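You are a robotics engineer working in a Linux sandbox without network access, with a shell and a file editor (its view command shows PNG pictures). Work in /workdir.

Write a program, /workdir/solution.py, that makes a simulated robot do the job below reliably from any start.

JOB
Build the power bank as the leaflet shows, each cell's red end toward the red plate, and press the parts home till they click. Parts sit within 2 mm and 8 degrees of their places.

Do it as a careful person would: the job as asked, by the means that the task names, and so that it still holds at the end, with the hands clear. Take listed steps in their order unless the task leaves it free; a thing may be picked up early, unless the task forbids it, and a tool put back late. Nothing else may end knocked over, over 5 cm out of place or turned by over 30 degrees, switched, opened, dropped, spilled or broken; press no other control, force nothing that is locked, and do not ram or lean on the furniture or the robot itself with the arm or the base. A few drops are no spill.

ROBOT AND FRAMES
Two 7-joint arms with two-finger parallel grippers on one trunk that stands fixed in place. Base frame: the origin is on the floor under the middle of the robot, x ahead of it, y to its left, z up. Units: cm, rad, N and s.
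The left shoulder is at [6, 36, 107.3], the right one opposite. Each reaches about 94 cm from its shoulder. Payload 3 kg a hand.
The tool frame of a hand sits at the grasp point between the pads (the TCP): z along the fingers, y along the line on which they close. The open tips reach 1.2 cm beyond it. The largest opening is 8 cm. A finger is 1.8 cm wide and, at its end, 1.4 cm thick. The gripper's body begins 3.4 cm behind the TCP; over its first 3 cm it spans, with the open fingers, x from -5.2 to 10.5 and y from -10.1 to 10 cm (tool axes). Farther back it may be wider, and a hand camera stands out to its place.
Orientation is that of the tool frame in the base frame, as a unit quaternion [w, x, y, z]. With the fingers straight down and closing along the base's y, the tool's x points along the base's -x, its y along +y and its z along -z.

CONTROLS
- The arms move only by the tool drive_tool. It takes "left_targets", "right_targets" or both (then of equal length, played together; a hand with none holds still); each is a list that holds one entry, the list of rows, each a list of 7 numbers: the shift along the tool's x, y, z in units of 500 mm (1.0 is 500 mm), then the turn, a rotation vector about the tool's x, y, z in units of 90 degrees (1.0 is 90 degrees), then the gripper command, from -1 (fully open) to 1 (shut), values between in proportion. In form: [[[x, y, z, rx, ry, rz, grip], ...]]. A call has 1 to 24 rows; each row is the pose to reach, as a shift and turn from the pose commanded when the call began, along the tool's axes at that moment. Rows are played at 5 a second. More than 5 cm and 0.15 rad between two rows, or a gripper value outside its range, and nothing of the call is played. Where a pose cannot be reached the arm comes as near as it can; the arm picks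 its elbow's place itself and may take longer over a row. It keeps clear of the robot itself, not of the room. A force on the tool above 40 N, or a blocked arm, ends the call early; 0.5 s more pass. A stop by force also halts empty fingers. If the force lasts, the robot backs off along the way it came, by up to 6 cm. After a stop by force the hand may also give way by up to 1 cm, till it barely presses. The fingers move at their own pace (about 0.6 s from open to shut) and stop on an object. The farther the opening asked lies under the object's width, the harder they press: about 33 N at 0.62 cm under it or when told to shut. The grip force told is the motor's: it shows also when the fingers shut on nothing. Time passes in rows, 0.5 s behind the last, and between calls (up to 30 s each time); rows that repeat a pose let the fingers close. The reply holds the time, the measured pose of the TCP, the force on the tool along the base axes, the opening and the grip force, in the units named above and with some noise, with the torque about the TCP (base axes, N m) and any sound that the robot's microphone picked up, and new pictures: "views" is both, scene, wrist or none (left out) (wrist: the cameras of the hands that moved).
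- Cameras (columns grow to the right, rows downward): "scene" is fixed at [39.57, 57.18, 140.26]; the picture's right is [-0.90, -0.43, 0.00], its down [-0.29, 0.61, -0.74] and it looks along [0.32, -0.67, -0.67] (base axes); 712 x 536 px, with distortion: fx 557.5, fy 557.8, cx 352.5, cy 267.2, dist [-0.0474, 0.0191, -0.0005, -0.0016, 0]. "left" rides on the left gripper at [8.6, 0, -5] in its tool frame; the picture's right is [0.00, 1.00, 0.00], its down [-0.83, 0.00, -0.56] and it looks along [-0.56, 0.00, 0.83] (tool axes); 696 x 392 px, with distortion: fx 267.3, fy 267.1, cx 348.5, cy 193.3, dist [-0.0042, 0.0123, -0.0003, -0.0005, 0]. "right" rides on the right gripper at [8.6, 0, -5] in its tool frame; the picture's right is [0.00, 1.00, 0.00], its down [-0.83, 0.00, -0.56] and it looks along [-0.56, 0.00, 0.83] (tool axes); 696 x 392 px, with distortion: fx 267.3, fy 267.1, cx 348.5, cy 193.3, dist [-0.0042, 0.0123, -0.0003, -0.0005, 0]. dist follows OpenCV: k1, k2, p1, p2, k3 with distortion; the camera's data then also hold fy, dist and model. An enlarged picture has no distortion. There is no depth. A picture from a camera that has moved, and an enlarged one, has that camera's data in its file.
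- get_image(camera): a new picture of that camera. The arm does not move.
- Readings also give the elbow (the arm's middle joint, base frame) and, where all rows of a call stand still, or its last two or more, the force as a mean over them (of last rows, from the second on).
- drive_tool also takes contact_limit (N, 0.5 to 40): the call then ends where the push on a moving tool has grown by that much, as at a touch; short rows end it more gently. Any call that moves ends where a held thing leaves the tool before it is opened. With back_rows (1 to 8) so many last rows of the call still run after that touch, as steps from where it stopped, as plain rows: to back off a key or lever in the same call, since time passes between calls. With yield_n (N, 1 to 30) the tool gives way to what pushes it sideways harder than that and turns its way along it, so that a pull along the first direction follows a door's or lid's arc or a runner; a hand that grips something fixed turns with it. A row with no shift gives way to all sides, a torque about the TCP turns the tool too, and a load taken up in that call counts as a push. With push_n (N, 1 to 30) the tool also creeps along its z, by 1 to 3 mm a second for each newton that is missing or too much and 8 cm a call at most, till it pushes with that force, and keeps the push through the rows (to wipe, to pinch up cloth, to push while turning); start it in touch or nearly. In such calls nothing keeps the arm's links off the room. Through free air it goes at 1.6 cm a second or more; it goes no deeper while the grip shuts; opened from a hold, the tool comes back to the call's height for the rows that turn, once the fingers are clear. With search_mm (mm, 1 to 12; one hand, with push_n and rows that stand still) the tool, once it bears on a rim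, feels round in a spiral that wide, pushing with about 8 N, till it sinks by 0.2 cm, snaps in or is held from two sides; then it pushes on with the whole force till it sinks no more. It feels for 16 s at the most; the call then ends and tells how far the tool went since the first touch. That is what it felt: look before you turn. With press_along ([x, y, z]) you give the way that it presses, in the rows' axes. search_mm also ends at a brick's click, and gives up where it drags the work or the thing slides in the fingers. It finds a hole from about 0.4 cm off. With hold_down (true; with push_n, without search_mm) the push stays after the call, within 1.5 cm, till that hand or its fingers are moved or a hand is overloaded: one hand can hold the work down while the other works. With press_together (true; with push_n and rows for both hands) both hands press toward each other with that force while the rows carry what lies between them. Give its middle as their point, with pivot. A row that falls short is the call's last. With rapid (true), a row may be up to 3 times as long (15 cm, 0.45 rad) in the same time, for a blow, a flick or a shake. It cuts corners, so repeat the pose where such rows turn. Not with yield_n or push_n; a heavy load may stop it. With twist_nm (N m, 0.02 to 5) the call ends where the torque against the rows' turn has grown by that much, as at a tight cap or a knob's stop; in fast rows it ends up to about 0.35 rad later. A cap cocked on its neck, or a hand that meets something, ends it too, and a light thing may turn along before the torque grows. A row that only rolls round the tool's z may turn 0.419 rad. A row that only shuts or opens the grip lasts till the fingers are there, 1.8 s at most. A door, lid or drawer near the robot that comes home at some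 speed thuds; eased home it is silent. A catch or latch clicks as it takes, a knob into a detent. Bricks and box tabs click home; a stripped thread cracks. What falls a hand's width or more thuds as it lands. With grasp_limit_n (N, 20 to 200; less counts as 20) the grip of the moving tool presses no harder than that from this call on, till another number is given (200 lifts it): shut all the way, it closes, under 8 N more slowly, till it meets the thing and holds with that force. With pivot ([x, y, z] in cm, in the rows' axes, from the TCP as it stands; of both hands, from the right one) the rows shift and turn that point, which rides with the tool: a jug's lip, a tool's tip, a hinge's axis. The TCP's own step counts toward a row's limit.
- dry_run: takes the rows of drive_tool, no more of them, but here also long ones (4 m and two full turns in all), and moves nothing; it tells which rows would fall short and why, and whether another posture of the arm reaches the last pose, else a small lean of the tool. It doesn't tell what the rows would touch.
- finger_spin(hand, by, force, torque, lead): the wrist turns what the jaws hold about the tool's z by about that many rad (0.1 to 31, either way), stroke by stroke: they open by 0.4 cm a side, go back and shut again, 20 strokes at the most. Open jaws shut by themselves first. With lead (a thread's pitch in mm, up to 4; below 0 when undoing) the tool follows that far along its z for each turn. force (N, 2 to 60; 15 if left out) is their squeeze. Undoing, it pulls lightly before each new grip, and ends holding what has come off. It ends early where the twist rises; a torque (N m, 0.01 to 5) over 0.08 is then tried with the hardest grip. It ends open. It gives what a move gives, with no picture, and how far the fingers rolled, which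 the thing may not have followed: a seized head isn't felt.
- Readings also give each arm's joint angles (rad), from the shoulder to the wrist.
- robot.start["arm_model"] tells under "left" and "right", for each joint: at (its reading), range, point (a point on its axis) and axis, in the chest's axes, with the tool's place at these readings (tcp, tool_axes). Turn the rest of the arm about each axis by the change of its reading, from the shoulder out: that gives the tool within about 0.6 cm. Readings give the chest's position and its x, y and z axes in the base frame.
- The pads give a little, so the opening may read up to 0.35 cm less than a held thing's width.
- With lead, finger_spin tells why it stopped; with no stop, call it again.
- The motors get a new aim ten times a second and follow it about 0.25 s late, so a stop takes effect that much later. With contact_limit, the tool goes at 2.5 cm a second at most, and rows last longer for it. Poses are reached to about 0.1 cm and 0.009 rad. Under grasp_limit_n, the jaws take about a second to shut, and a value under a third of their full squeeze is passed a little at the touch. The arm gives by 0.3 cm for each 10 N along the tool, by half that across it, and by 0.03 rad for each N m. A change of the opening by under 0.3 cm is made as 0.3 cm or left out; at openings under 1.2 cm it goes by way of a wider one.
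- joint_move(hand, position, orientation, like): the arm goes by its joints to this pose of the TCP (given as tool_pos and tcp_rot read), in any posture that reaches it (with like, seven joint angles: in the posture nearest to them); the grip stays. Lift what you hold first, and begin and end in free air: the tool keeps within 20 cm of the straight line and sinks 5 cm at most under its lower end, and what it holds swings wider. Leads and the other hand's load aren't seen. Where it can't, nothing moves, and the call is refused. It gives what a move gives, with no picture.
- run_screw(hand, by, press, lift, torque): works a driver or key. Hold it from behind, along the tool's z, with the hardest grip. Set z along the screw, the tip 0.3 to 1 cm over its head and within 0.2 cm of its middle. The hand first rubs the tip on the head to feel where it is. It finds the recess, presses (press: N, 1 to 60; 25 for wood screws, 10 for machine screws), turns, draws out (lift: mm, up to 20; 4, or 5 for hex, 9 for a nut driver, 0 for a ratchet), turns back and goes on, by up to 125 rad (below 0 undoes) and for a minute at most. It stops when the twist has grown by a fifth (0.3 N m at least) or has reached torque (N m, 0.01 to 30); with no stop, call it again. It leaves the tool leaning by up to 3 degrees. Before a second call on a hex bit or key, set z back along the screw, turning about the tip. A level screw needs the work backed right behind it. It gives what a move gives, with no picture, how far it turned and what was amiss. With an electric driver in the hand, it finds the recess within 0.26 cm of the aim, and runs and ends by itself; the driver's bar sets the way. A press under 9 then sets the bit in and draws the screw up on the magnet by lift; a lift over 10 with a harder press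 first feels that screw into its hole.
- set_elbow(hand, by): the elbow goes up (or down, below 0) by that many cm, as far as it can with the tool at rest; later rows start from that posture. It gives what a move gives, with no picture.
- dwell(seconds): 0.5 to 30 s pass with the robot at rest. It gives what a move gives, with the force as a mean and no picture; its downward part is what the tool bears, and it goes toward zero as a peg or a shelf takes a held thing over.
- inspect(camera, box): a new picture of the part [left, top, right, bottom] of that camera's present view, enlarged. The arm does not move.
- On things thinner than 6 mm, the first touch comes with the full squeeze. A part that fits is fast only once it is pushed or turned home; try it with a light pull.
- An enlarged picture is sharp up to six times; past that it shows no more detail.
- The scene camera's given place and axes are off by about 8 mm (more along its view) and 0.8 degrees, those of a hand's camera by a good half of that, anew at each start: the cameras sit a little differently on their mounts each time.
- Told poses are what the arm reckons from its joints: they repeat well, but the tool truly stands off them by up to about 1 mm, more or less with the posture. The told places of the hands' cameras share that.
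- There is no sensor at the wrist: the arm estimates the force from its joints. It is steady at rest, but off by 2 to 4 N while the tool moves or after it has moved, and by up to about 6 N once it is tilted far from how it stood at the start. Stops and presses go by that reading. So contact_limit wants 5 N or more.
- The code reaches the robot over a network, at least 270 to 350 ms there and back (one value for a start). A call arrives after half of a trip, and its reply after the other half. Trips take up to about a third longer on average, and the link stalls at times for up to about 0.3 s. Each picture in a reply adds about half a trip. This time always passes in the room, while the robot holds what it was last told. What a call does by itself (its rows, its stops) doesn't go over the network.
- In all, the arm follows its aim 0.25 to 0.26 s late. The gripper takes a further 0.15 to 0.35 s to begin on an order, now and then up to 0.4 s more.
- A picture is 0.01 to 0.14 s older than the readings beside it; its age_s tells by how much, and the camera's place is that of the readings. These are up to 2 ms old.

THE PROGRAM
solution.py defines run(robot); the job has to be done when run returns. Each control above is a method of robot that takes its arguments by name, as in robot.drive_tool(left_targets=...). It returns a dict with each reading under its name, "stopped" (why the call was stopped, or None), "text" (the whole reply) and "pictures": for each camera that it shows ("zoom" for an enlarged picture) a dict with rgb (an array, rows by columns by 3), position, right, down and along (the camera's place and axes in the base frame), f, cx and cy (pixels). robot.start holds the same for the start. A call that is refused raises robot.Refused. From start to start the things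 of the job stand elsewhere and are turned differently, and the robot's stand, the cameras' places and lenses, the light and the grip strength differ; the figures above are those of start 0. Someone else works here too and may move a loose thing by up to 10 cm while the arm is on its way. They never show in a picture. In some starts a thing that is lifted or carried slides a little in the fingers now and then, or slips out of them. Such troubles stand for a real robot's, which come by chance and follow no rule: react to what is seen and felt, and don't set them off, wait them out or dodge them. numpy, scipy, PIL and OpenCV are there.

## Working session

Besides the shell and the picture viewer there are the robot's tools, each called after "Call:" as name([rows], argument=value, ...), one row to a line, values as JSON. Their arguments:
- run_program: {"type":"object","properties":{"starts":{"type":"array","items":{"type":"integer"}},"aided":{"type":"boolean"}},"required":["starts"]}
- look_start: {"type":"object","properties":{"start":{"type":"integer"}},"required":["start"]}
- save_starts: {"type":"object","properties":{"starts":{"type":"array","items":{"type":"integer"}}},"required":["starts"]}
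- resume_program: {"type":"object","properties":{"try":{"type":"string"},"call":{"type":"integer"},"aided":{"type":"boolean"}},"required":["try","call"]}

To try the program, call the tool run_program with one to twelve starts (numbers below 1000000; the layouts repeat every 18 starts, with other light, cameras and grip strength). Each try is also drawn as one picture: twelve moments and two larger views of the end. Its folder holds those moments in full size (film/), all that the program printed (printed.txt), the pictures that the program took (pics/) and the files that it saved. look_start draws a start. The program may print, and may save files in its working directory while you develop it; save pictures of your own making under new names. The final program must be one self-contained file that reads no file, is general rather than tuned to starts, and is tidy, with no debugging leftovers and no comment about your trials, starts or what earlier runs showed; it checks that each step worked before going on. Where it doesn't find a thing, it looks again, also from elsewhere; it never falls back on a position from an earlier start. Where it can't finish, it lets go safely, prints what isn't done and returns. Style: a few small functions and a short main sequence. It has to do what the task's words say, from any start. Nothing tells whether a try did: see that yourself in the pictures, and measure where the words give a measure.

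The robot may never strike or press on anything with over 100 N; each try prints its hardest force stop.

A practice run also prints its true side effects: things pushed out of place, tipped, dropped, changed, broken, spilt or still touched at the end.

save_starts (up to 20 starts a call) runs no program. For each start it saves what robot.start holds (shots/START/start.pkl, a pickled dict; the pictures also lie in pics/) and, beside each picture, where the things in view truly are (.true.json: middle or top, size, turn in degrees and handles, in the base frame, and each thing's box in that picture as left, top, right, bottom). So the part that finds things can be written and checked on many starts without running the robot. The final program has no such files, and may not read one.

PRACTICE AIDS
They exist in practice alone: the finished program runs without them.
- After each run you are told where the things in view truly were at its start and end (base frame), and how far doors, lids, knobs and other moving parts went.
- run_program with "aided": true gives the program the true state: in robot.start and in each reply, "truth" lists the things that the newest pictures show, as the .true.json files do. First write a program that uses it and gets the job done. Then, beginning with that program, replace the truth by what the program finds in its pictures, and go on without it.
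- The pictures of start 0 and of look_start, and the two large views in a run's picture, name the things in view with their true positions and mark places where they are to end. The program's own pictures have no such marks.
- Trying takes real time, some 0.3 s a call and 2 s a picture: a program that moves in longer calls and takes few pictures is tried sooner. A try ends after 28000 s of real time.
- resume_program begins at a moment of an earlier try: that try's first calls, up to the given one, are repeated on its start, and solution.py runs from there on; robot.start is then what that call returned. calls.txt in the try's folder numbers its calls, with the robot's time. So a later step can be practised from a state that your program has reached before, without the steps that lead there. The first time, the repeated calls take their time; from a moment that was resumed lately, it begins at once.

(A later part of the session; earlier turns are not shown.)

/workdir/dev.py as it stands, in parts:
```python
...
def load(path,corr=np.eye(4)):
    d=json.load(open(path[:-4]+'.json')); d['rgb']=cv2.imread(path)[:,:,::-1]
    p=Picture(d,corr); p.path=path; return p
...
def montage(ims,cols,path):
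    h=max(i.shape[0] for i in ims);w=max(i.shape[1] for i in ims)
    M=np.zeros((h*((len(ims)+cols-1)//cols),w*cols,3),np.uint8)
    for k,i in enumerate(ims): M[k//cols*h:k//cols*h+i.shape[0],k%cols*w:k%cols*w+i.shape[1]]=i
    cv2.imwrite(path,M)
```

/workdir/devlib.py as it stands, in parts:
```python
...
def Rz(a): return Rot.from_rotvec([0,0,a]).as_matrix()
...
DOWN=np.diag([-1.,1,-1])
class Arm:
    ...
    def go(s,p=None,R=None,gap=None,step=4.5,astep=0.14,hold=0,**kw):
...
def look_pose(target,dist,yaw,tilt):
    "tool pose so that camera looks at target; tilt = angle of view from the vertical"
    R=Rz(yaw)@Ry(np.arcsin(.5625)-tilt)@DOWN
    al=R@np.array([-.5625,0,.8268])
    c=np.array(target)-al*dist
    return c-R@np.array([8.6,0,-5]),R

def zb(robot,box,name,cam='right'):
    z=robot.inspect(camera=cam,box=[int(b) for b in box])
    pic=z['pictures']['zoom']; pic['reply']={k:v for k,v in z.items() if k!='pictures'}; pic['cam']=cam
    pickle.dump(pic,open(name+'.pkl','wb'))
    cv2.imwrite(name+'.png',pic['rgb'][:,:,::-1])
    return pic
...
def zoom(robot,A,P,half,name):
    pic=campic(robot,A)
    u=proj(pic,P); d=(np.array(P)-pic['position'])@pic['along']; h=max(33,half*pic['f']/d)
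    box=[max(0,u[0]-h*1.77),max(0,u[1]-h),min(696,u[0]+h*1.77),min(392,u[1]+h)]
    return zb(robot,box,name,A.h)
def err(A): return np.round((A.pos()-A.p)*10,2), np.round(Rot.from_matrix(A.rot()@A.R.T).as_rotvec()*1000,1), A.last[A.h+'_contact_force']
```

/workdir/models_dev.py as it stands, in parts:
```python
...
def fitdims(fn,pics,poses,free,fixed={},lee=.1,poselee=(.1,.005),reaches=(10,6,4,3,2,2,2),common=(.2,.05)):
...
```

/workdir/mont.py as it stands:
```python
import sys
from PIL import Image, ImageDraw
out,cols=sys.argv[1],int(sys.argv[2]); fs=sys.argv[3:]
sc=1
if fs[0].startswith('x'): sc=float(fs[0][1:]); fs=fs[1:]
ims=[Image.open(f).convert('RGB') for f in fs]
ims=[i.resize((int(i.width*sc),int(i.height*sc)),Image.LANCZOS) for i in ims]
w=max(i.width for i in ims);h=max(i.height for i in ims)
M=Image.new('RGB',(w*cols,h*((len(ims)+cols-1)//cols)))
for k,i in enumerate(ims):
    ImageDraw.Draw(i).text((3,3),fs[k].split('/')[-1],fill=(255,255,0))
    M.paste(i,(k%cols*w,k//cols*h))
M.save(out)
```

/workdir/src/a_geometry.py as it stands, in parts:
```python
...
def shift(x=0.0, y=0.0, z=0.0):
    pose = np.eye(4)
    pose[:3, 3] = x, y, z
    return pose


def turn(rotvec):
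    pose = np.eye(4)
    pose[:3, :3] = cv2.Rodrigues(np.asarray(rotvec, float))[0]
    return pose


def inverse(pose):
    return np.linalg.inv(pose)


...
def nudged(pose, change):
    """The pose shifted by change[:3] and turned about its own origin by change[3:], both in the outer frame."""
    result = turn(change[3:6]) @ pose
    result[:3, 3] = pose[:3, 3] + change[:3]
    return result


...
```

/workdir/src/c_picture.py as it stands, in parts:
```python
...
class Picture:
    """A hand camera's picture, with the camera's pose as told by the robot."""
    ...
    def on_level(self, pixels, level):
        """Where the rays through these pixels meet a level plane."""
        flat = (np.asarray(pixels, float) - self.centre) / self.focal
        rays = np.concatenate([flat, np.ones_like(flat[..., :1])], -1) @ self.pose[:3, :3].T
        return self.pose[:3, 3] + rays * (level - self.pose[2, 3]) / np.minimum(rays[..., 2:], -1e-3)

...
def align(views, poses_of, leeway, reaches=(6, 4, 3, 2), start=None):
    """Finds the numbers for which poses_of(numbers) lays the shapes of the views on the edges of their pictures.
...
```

View /workdir/pics/p1.png

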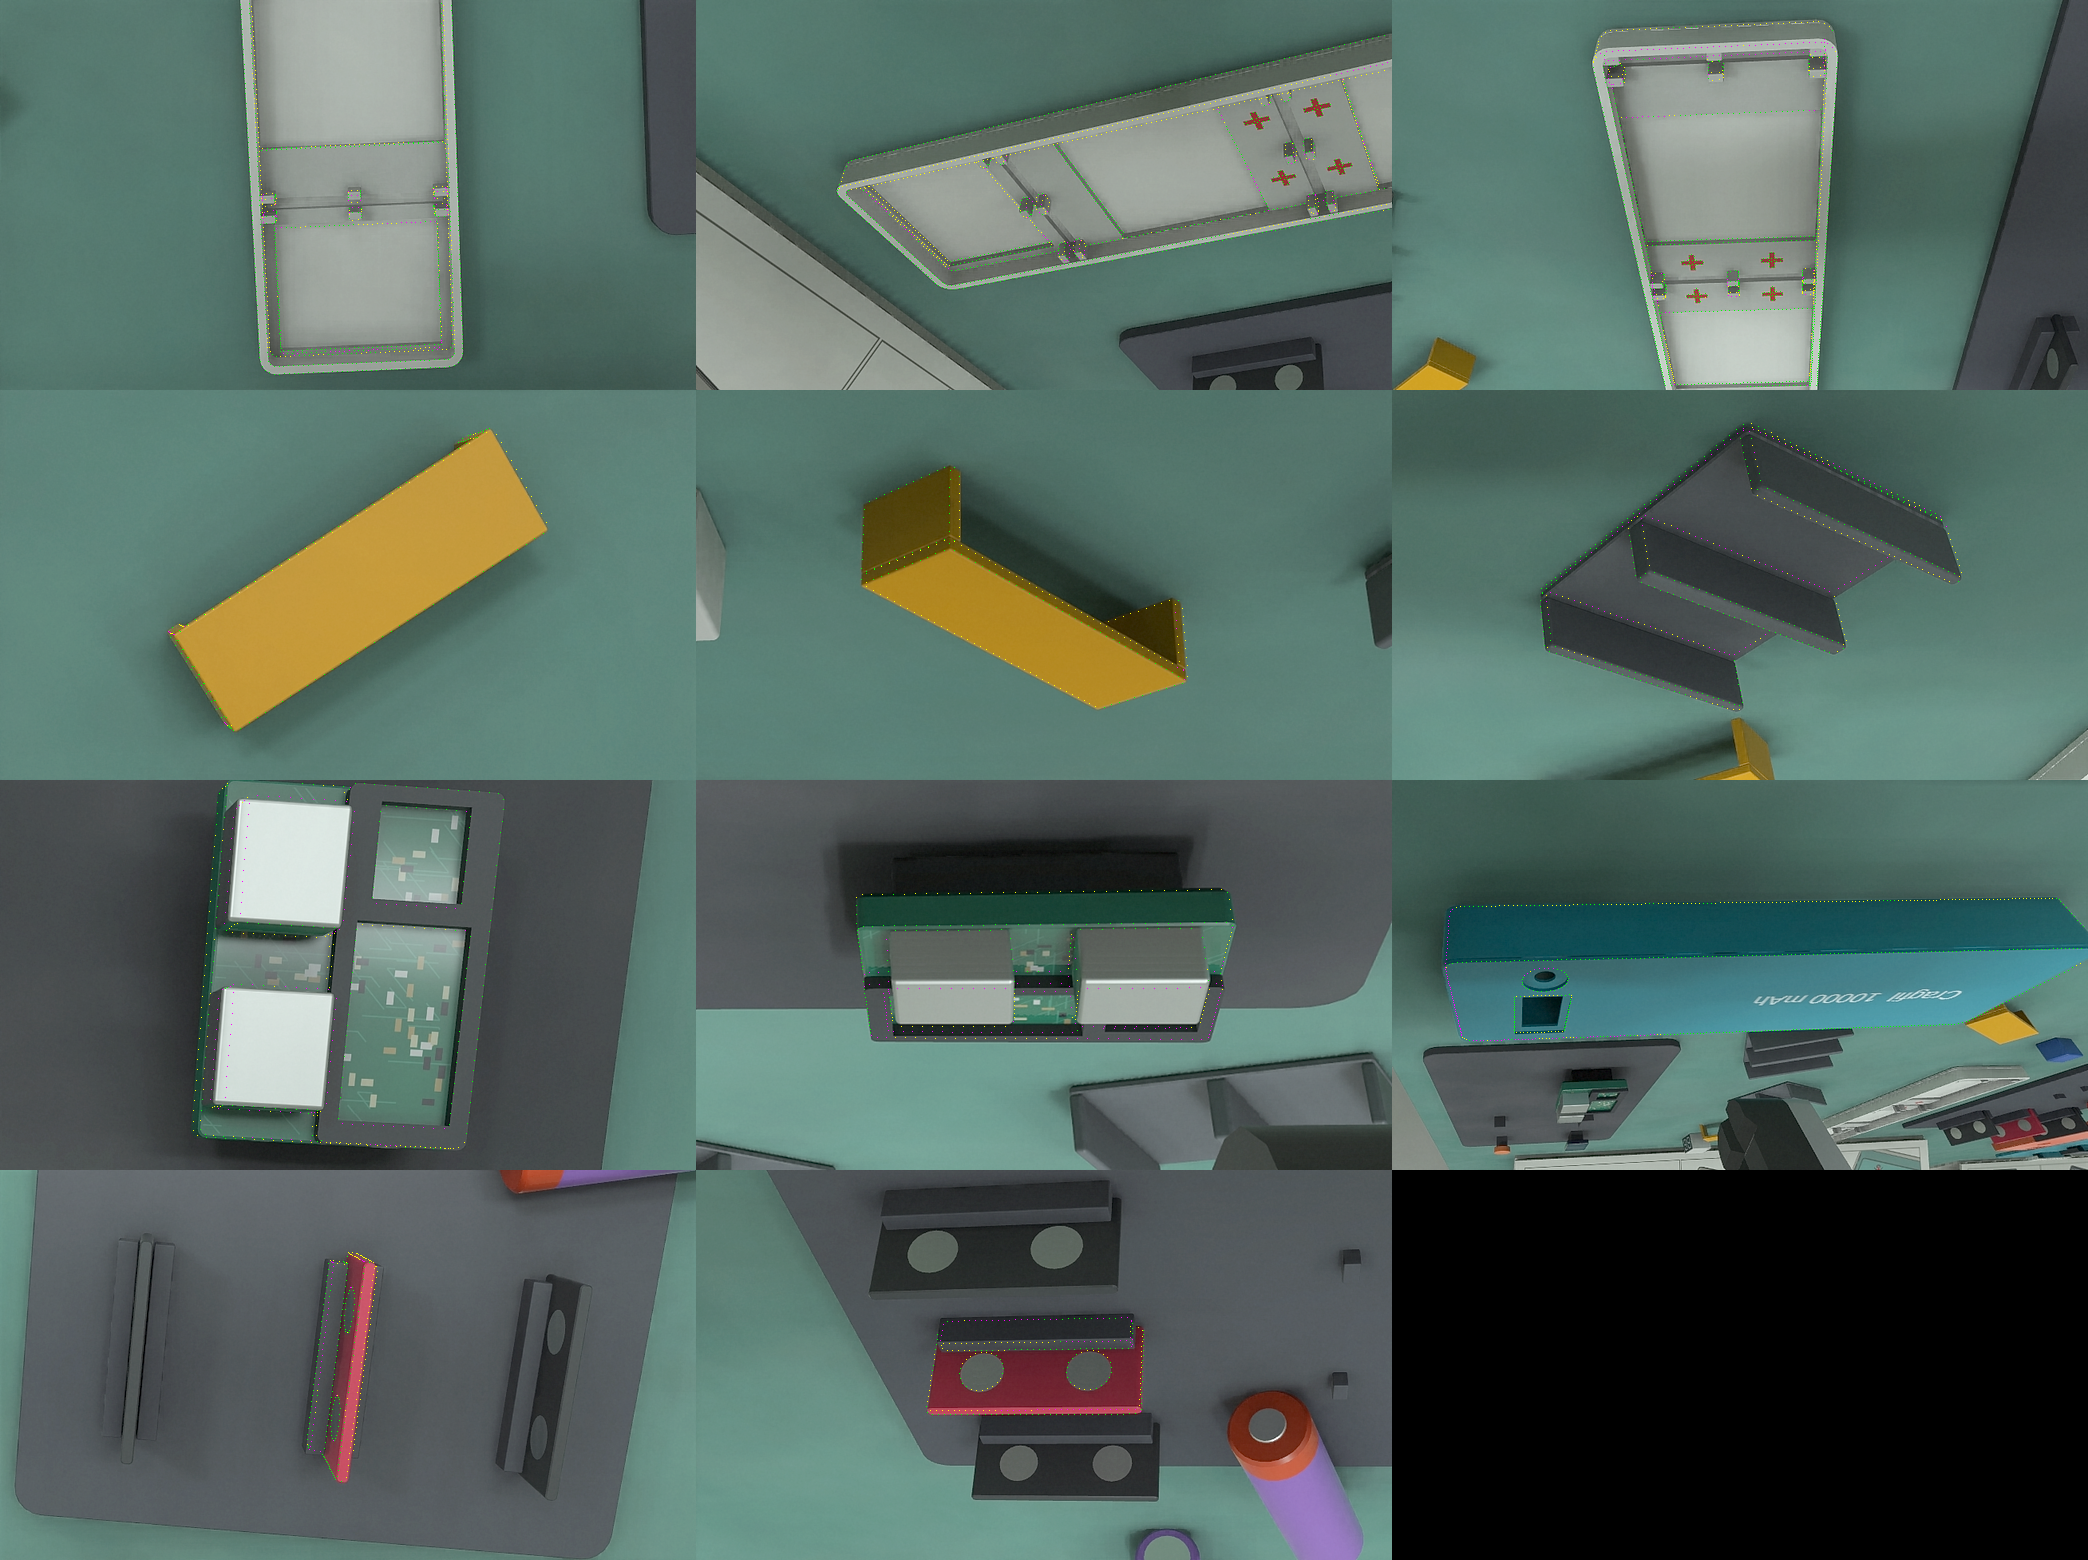

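```bash
cd /workdir; cat devlib.py > solution.py; cat >> solution.py <<'E'
def run(robot):
    A=Arm(robot,'right');B=Arm(robot,'left')
    B.go([35,65,115])
    c=np.array([56.2,4.3,74]); ax=np.array([np.cos(.052),np.sin(.052),0])
    for n,P,half in [('caseA',c+7*ax,3),('caseB',c-1.8*ax,3),('caseC',c-7.3*ax,3),('plate',[57.7,18.1,74.9],2.6),('cell',[36.5,12.6,74.9],3.6),('cradle',[52.7,-7.2,74.1],3.2),('clamp',[39.9,-5.1,74.1],2.5),('meter',[64.6,-7.1,74.2],2),('switch',[43.4,3.7,74.1],2),('board',[48.4,-21.3,75.2],2.7),('window',[61.9,-19.6,74.8],2),('button',[62.6,-26.4,74.8],2),('lid',[37.6,-25.9,75.4],3.3)]:
        for k,(yaw,tilt) in enumerate([(0.1,0.2),(0,0.9),(1.5,0.8),(-1.2,0.8)]):
            p,R=look_pose(P,15,yaw,tilt)
            A.go(p,R,hold=6)
            zoom(robot,A,P,half,f'{n}{k}')
    A.go(A.p+[0,0,5]); A.go([50,0,82],Rz(0)@DOWN,hold=6)
    for g in (8,4.5,2,0):
        r=A.go(gap=g,hold=8); print(g,r['right_finger_gap'],r['right_tool_pos'],r['right_tcp_rot'])
        w=(g/2+2.2)*31
        zb(robot,[340-w,275,340+w,385],f'fing{g}')
    A.go([47,-1,77],hold=2)
    r=A.go([47,-1,73.5],step=.15,contact_limit=6); print(r['text'])
    r=robot.dwell(seconds=1); print(r['right_tool_pos'],r['right_mean force'])
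    zb(robot,[240,275,440,385],'touch')
    A.go(A.p+[0,0,5],hold=3); print(err(A))
E
```

```text
(no output)
```

Call:
run_program(starts=[4])

```text
start 4: the program ran to its end; ended at 301 s after 133 calls; force stops 0; side effects: none; picture: runs/006_start4/film.png
truly, at the start (base frame, cm): power bank case middle [56.2, 4.3, 74.0], turned 3.0 degrees; minus plate middle [57.3, 22.3, 74.9], turned -86.0 degrees; plus plate middle [57.7, 18.1, 74.9], turned -86.0 degrees; minus plate middle [58.0, 13.9, 74.9], turned -86.0 degrees; cell cradle middle [52.7, -7.2, 74.1], turned -114.0 degrees; lithium cell middle [31.3, 20.1, 74.8], turned 43.0 degrees; lithium cell middle [54.8, 32.5, 74.5], turned 94.0 degrees; cell cradle middle [43.7, -12.4, 74.1], turned -61.0 degrees; lithium cell middle [36.5, 12.6, 74.9], turned 3.0 degrees; lithium cell middle [52.0, 23.4, 74.9], turned -73.0 degrees; control board middle [48.4, -21.3, 75.2], turned -83.0 degrees; cell clamp middle [39.9, -5.1, 74.1], turned -24.0 degrees; cell clamp middle [59.6, -6.5, 74.1], turned 43.0 degrees; charge meter middle [64.6, -7.1, 74.2], turned 97.0 degrees; switch block middle [43.4, 3.7, 74.1], turned 84.0 degrees; power bank lid middle [36.8, -19.3, 74.5], turned -83.0 degrees
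truly, at the end (base frame, cm): power bank case middle [55.2, -0.3, 74.0], turned 1.0 degrees; minus plate middle [57.3, 22.3, 74.9], turned -86.0 degrees; plus plate middle [57.7, 18.1, 74.9], turned -86.0 degrees; minus plate middle [58.0, 13.9, 74.9], turned -86.0 degrees; cell cradle middle [52.7, -7.2, 74.1], turned -114.0 degrees; lithium cell middle [31.3, 20.1, 74.8], turned 43.0 degrees; lithium cell middle [54.8, 32.5, 74.5], turned 94.0 degrees; cell cradle middle [43.7, -12.4, 74.1], turned -61.0 degrees; lithium cell middle [36.5, 12.6, 74.9], turned 3.0 degrees; lithium cell middle [52.0, 23.4, 74.9], turned -73.0 degrees; control board middle [48.4, -21.3, 75.2], turned -83.0 degrees; cell clamp middle [39.9, -5.1, 74.1], turned -24.0 degrees; cell clamp middle [59.6, -6.5, 74.1], turned 43.0 degrees; charge meter middle [64.6, -7.1, 74.2], turned 97.0 degrees; switch block middle [43.4, 3.7, 74.1], turned 84.0 degrees; power bank lid middle [36.8, -19.3, 74.5], turned -83.0 degrees
SHORT [60.69955813 18.40095968 81.6622544 ] [59.24 16.83 81.67] time_s: 67.6
left_tool_pos: [35.04, 65.0, 115.02]
left_tcp_rot: [0.0, -0.001, 1.0, 0.0]
left_contact_force: [-0.9, 2.1, -0.7]
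left_moment: [-0.06, -0.05, -0.09]
left_finger_gap: 7.99
left_gripper_force: 0.0
left_joint angles: [-0.103, -0.567, -0.564, 2.328, -0.3, 1.319, -0.513]
left_elbow: [-5.5, 39 ... of reach, approached as far as the arm can: row 10 (row 10: the arm is stretched; short by 0.5 cm and 0.035 rad)
right joints allow a turn about the tool's z of: [1.222, -4.538]
chest position: [-0.01, 0.01, 107.29]
chest axes: [[1.0, -0.0001, 0.0001], [0.0001, 1.0, -0.0001], [-0.0001, 0.0001, 1.0]]
8 7.99 [49.94, -0.12, 82.03] [0.002, -0.001, 1.0, -0.002]
4.5 4.51 [49.94, -0.12, 82.03] [0.002, -0.001, 1.0, -0.002]
2 2.0 [49.94, -0.12, 82.03] [0.002, -0.001, 1.0, -0.002]
0 0.0 [49.94, -0.12, 82.03] [0.002, -0.001, 1.0, -0.002]
stopped stopped in row 12 (right hand): the force on the tool changed by as much as was asked; the commanded pose now lies on the row's line, as far along as the tool got
time_s: 296.9
left_tool_pos: [35.04, 64.99, 115.02]
left_tcp_rot: [0.0, -0.001, 1.0, 0.0]
left_contact_force: [0.1, -0.5, -1.5]
left_moment: [0.14, 0.12, 0.03]
left_finger_gap: 7.99
left_gripper_force: 0.1
left_joint angles: [-0.106, -0.565, -0.56, 2.328, -0.298, 1.318, -0.515]
left_elbow: [-5.38, 39.21, 137.69]
right_tool_pos: [46.98, -1.08, 75.63]
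right_tcp_rot: [0.002, -0.001, 1.0, -0.002]
right_contact_force: [-1.3, 0.3, 2.3]
right_moment: [0.05, -0.28, 0.16]
right_finger_gap: 0.0
right_gripper_force: 30.2
right_joint angles: [1.625, 0.871, -0.85, 2.126, 1.112, 0.689, -0.01]
right_elbow: [10.68, -8.01, 123.51]
right joints allow a turn about the tool's z of: [2.094, -5.061]
chest position: [0.0, -0.0, 107.29]
chest axes: [[1.0, 0.0, 0.0], [0.0, 1.0, 0.0], [0.0, 0.0, 1.0]]
stopped in row 12 (right hand): the force on the tool changed by as much as was asked; the commanded pose now lies on the row's line, as far along as the tool got
[46.98, -1.07, 75.63] [-1.2, 0.28, 2.26]
(array([-0.5, -0.2, -0.1]), array([0., 0., 0.]), [-0.2, -0.7, 0.8])
```

```bash
cd /workdir; ls runs/006_start4/film; grep -c SHORT runs/006_start4/printed.txt; python3 mont.py pics/p2.png 8 x0.37 $(for n in caseA caseB caseC plate cell cradle clamp meter switch board window button lid; do for k in 0 1 2 3; do echo runs/006_start4/$n$k.png; done; done) runs/006_start4/fing*.png
```

```text
00_0s.png
01_22s.png
02_43s.png
03_63s.png
04_82s.png
05_103s.png
06_125s.png
07_154s.png
08_186s.png
09_221s.png
10_265s.png
11_301s.png
1
```

View /workdir/runs/006_start4/film.png

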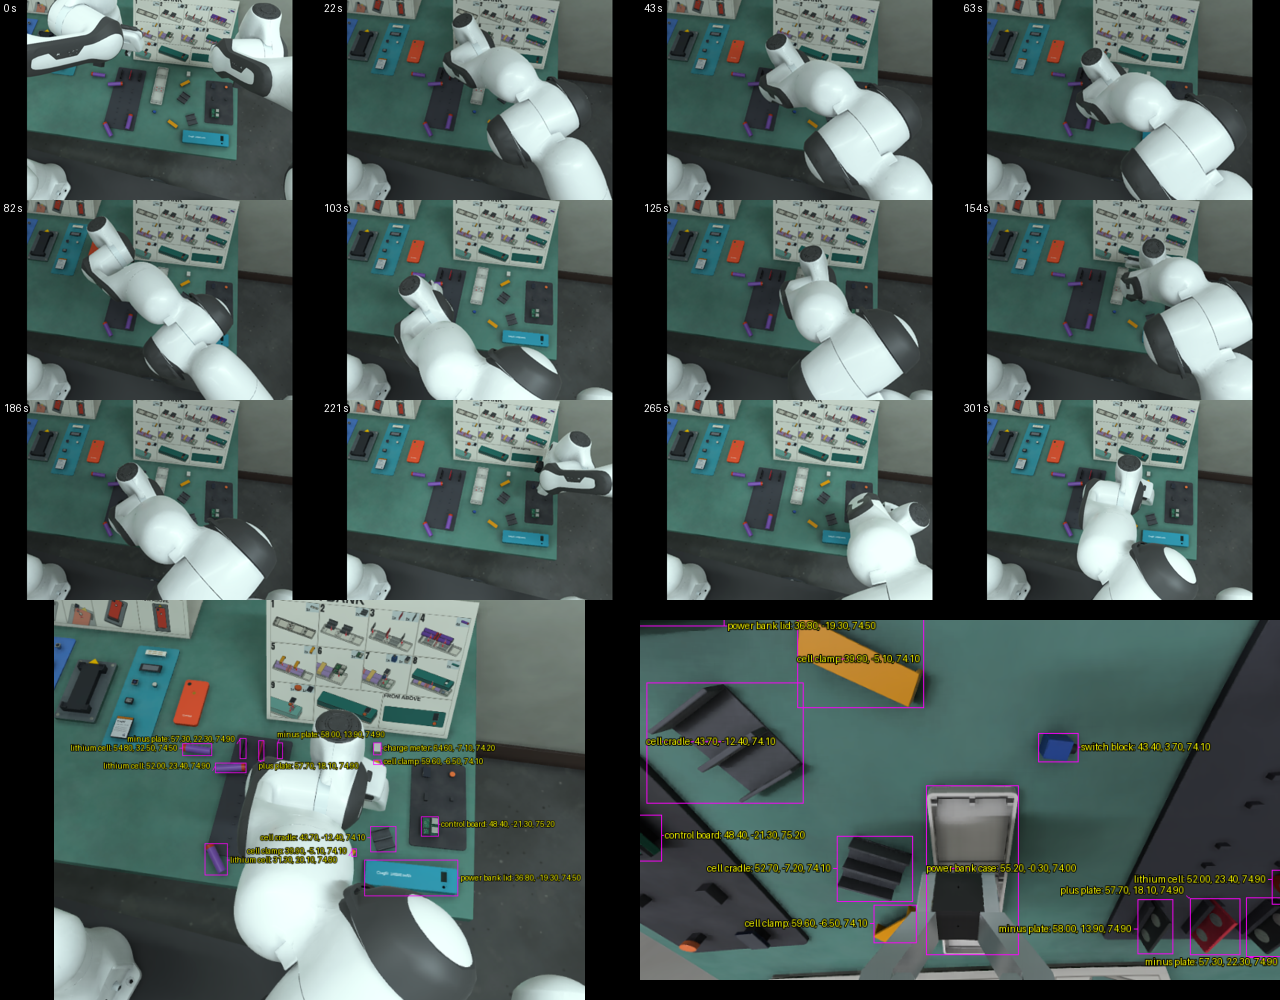

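View /workdir/pics/p2.png

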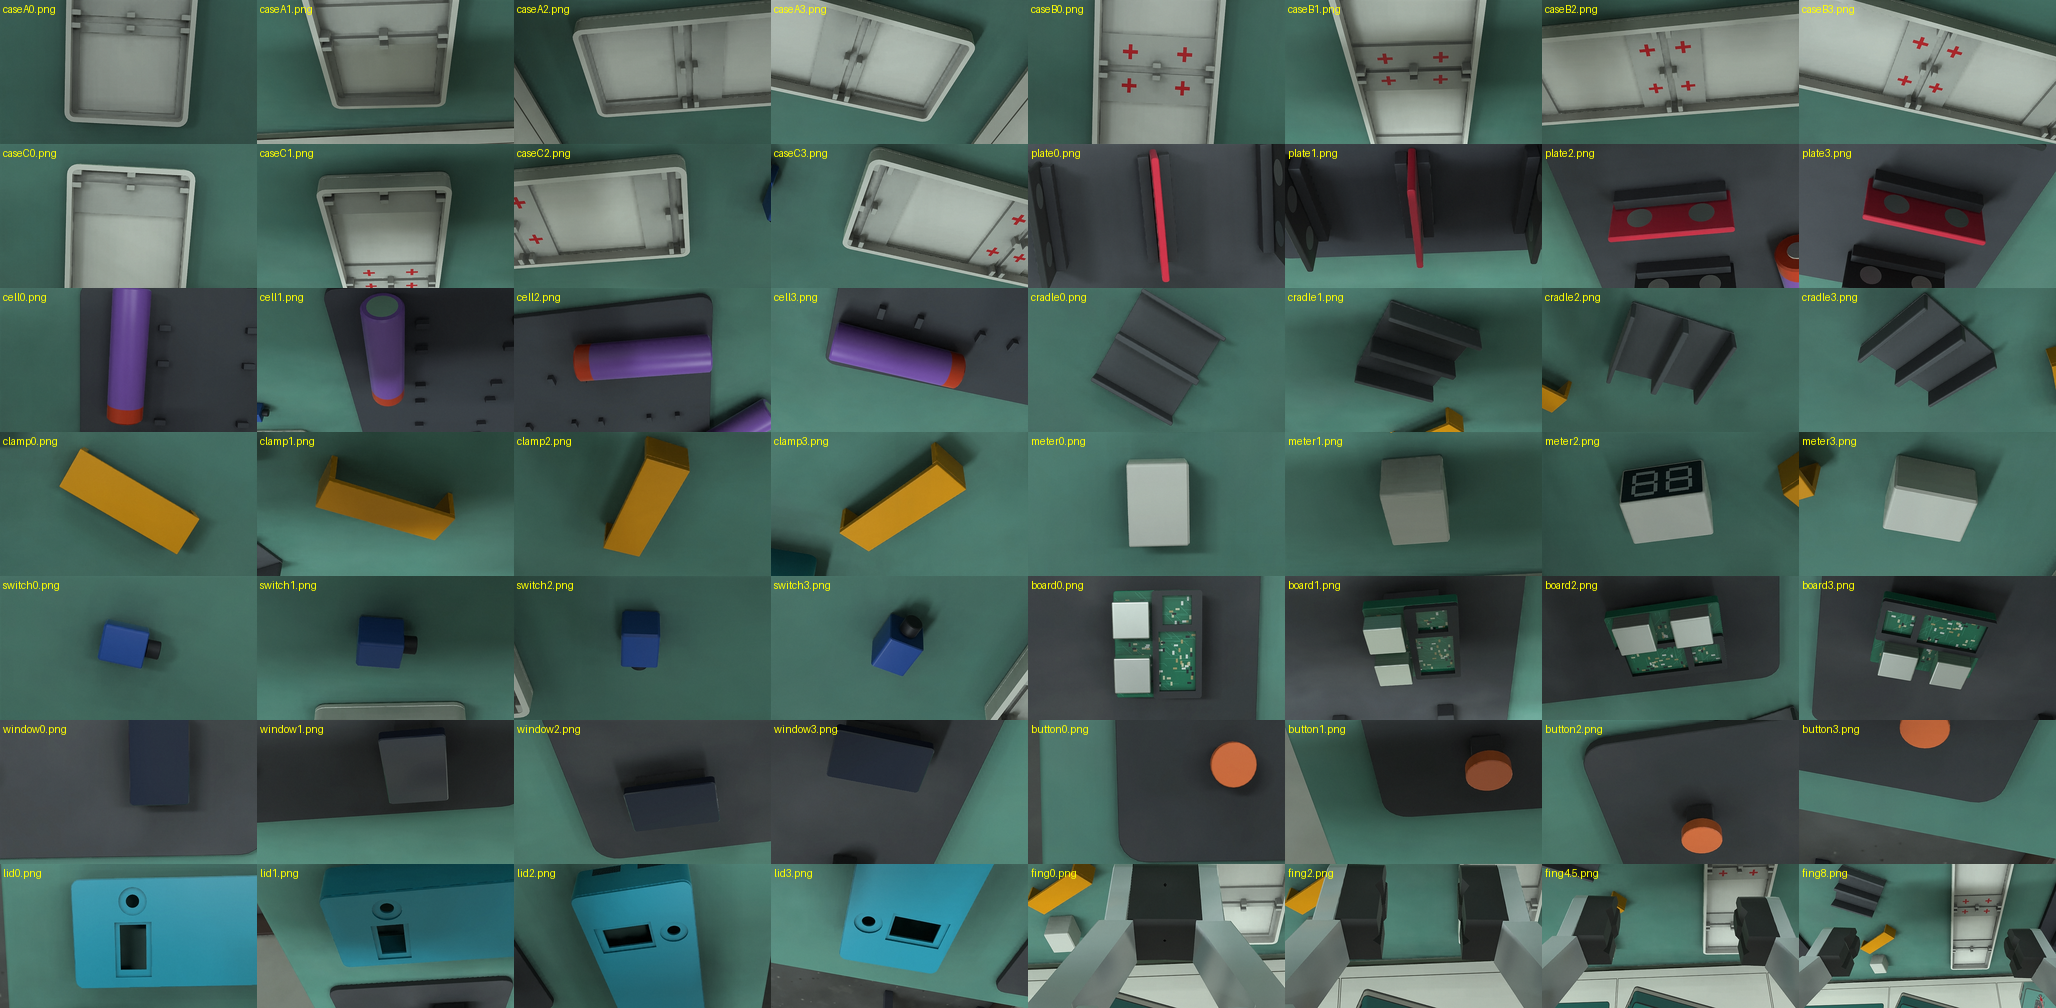

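```bash
cd /workdir; cat > m2.py <<'E'
from models_dev import *
import pickle,sys
corr=nudged(np.eye(4),np.load('corr004.npy'))
def L(n): return Picture(pickle.load(open(f'runs/006_start4/{n}.pkl','rb')),corr)
def G(n): return [L(f'{n}{k}') for k in range(4)]
z=73.62
def at(x,y,zz,yaw): return shift(x+.08,y+.02,zz)@turn(Z*np.radians(yaw))
def ctr(p,u,v,zz): return p.on_level([u,v],zz)
w=ctr(L('window2'),(672-514)/.37,(805-720)/.37,z+1.3); b=ctr(L('button0'),(1234-1028)/.37,(764-720)/.37,z+1.43); print(w,b)
objs=dict(case=(case,at(56.2,4.3,z,3),G('caseA')+G('caseB')+G('caseC')),
 clamp=(clamp,at(39.9,-5.1,z,-24),G('clamp')),
 cradle=(cradle,at(52.7,-7.2,z,-114),G('cradle')),
 board=(lambda **k:board(**{**dict(ux=.95,ul=1.3),**k}),at(48.4,-21.3,z+1.1,-83),G('board')),
 lid=(lid,at(36.8,-19.3,z,-82.6),G('lid')),
 plate=(platerack,at(57.7,18.1,z+.45,-86),G('plate')),
 cell=(cell,at(36.5,12.6,z+1.32,3),G('cell')),
 meter=(meter,at(64.6,-7.1,z+.65,97+180)@turn(Y*PI/2),G('meter')),
 switch=(switch,at(43.4,3.7,z+.5,84)@turn(Y*PI/2),G('switch')),
 window=(window,at(w[0]-.08,w[1],z+1.1,-83),G('window')),
 button=(button,at(b[0]-.08,b[1],z+1.1,-83),G('button')))
if __name__=='__main__':
    views=[(p,s,None) for o in objs.values() for s in [o[0]()] for p in o[2]]
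    def poses(x): return [inverse(p.told@nudged(np.eye(4),x[:6]))@nudged(o[1],x[6+6*i:12+6*i]) for i,o in enumerate(objs.values()) for p in o[2]]
    x=align(views,poses,[.5]*3+[.01]*3+[.1,.1,.1,.003,.003,.02]*len(objs),(20,14,10,8,6,4,3,2),np.r_[np.load('corr004.npy'),np.zeros(6*len(objs))])
    print(x.reshape(-1,6)); np.save('x006.npy',x)
E
python3 m2.py; cat > m3.py <<'E'
from m2 import *
x=np.load('x006.npy').reshape(-1,6)
O={}
for i,(n,o) in enumerate(objs.items()):
    for p in o[2]: p.pose=p.told@nudged(np.eye(4),x[0])
    O[n]=(o[2],[nudged(o[1],x[i+1])]*len(o[2]))
if __name__=='__main__':
  ims=[]
  ims+=fitdims(case,*O['case'],None,dict(W=5.),poselee=(.04,.002))[0:12:5]
  for n,fn,fx in [('clamp',clamp,{}),('cradle',cradle,{}),('board',board,dict(W=4.)),('lid',lid,dict(L=18.4,W=5.)),('plate',platerack,{}),('cell',cell,{}),('meter',meter,{}),('switch',switch,{}),('window',window,{}),('button',button,{})]:
    if n=='board': board.__defaults__=tuple({5:.95,7:1.3}.get(i,v) for i,v in enumerate(board.__defaults__))
    ims+=fitdims(fn,*O[n],None,fx,poselee=(.04,.002))[2:3]
  montage(ims[:3]+ims[4:],3,'pics/p1.png')
E
python3 m3.py
```

```text
[ 61.127 -18.915  74.92 ] [ 61.759 -24.422  75.05 ]
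[[ 0.222  0.415  0.354  0.018 -0.002 -0.006]
 [-0.015  0.003  0.024  0.003 -0.    -0.002]
 [-0.068  0.004 -0.013 -0.    -0.    -0.007]
 [-0.026  0.023  0.004  0.    -0.002 -0.006]
 [-0.022  0.057  0.083  0.001  0.     0.003]
 [-0.013  0.083 -0.057 -0.001 -0.    -0.004]
 [-0.104  0.038  0.003  0.    -0.     0.004]
 [-0.127 -0.013 -0.005  0.     0.    -0.006]
 [-0.022  0.055  0.039 -0.    -0.     0.004]
 [-0.016  0.023 -0.033  0.     0.    -0.003]
 [-0.026  0.043  0.031 -0.     0.     0.002]
 [ 0.022 -0.006  0.11   0.    -0.    -0.   ]]
[ 61.127 -18.915  74.92 ] [ 61.759 -24.422  75.05 ]
case wall=0.206, floor=0.296, deep=0.139, cor=0.417, mid=-1.802, pitch=6.856, slot=0.302, post=0.196, postw=0.321, posth=0.713, posty=2.104, cx=0.700, cy=1.098, cl=0.604, cw=0.142, rl=4.068, bx=7.226, bl=3.218, bw=4.046, H=0.746, L=18.421
  common [-0.011 -0.006  0.058 -0.004  0.002  0.   ] per view [[-0.01, 0.0, 0.03], [-0.02, -0.0, 0.04], [0.01, 0.0, -0.02], [-0.02, -0.0, -0.01], [-0.01, 0.01, 0.04], [-0.03, -0.0, 0.02], [0.05, -0.0, -0.02], [0.01, 0.0, -0.02], [0.01, -0.0, 0.01], [-0.01, 0.01, -0.02], [0.01, -0.01, -0.02], [0.01, -0.0, -0.02]]
clamp L=1.396, W=4.457, H=1.110, top=0.150, leg=0.185, b=0.001
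  common [ 0.002 -0.001  0.014 -0.002  0.    -0.001] per view [[-0.01, 0.0, -0.0], [-0.01, -0.01, -0.0], [0.02, 0.01, 0.0], [-0.01, -0.01, -0.0]]
cradle L=4.000, W=4.466, H=0.943, fl=0.021, wall=0.183, rib=0.272, b=0.046
  common [ 0.005 -0.007  0.089 -0.001 -0.001 -0.002] per view [[0.0, 0.0, 0.0], [0.01, 0.01, 0.01], [0.0, -0.01, -0.0], [-0.02, -0.01, -0.0]]
board L=3.204, t=0.415, fl=1.808, fh=0.568, ux=0.950, uy=1.001, ul=1.302, uw=1.301, H=1.037, mx=-0.698, my=0.605, ml=1.355, mw=2.257, sx=-0.698, sy=-1.298, sl=1.058, c=0.106
  common [ 0.017 -0.025 -0.04  -0.003 -0.    -0.   ] per view [[0.01, 0.04, 0.01], [0.0, 0.01, 0.01], [-0.0, -0.04, -0.02], [-0.01, -0.01, -0.0]]
lid H=1.796?, c=0.385, wx=6.561, wy=0.715, wl=1.608?, ww=2.588, dp=0.100?, hl=1.200?, hw=2.100?, bx=6.512, by=-1.503, bd=1.261, hd=0.600?
  common [-0.014 -0.011  0.001 -0.003  0.015 -0.002] per view [[0.02, 0.0, -0.01], [0.03, 0.01, 0.02], [-0.02, 0.01, 0.0], [-0.03, -0.03, -0.01]]
platerack t=0.240, W=4.267, H=1.899, dy=1.091, dz=1.079, d=0.904, b=-0.006, rw=0.404, rl=3.997, rh=0.599, rx=0.353
  common [-0.003 -0.007 -0.045  0.003 -0.    -0.001] per view [[0.01, -0.02, -0.0], [-0.0, 0.02, 0.0], [-0.01, -0.0, 0.0], [-0.01, 0.01, -0.01]]
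cell D=1.835, L=6.428, red=0.731, nub=0.700?, nl=0.060?, b=0.118?
  common [ 0.014 -0.     0.002  0.001  0.001  0.   ] per view [[0.02, -0.0, -0.0], [0.0, 0.01, 0.01], [0.02, -0.0, -0.0], [-0.04, -0.01, -0.0]]
meter L=1.242, W=2.195, H=1.608, b=0.020, dl=1.213, dw=2.098
  common [-0.004  0.009 -0.008  0.003  0.    -0.   ] per view [[0.0, -0.01, 0.0], [0.01, 0.0, 0.01], [0.01, 0.0, 0.0], [-0.02, 0.01, -0.01]]
switch L=1.003, H=1.218, b=0.072, k=0.497, K=1.611
  common [-0.003 -0.006  0.011  0.004  0.     0.001] per view [[0.0, 0.01, -0.0], [-0.0, 0.01, -0.01], [0.0, -0.01, -0.0], [-0.0, -0.01, 0.01]]
window L=1.613, W=2.507, H=0.249, b=0.027, pl=0.913?, pw=1.909?
  common [-0.016 -0.004  0.015  0.002 -0.003  0.   ] per view [[0.0, 0.01, -0.0], [0.01, -0.01, 0.02], [0.01, -0.01, -0.02], [-0.02, 0.0, -0.0]]
button D=1.208, H=0.344, b=0.008, pl=0.802
  common [ 0.009 -0.012 -0.067 -0.004 -0.001 -0.003] per view [[0.0, 0.02, 0.0], [0.01, 0.01, 0.02], [-0.01, -0.03, -0.03], [-0.0, -0.01, 0.01]]
```

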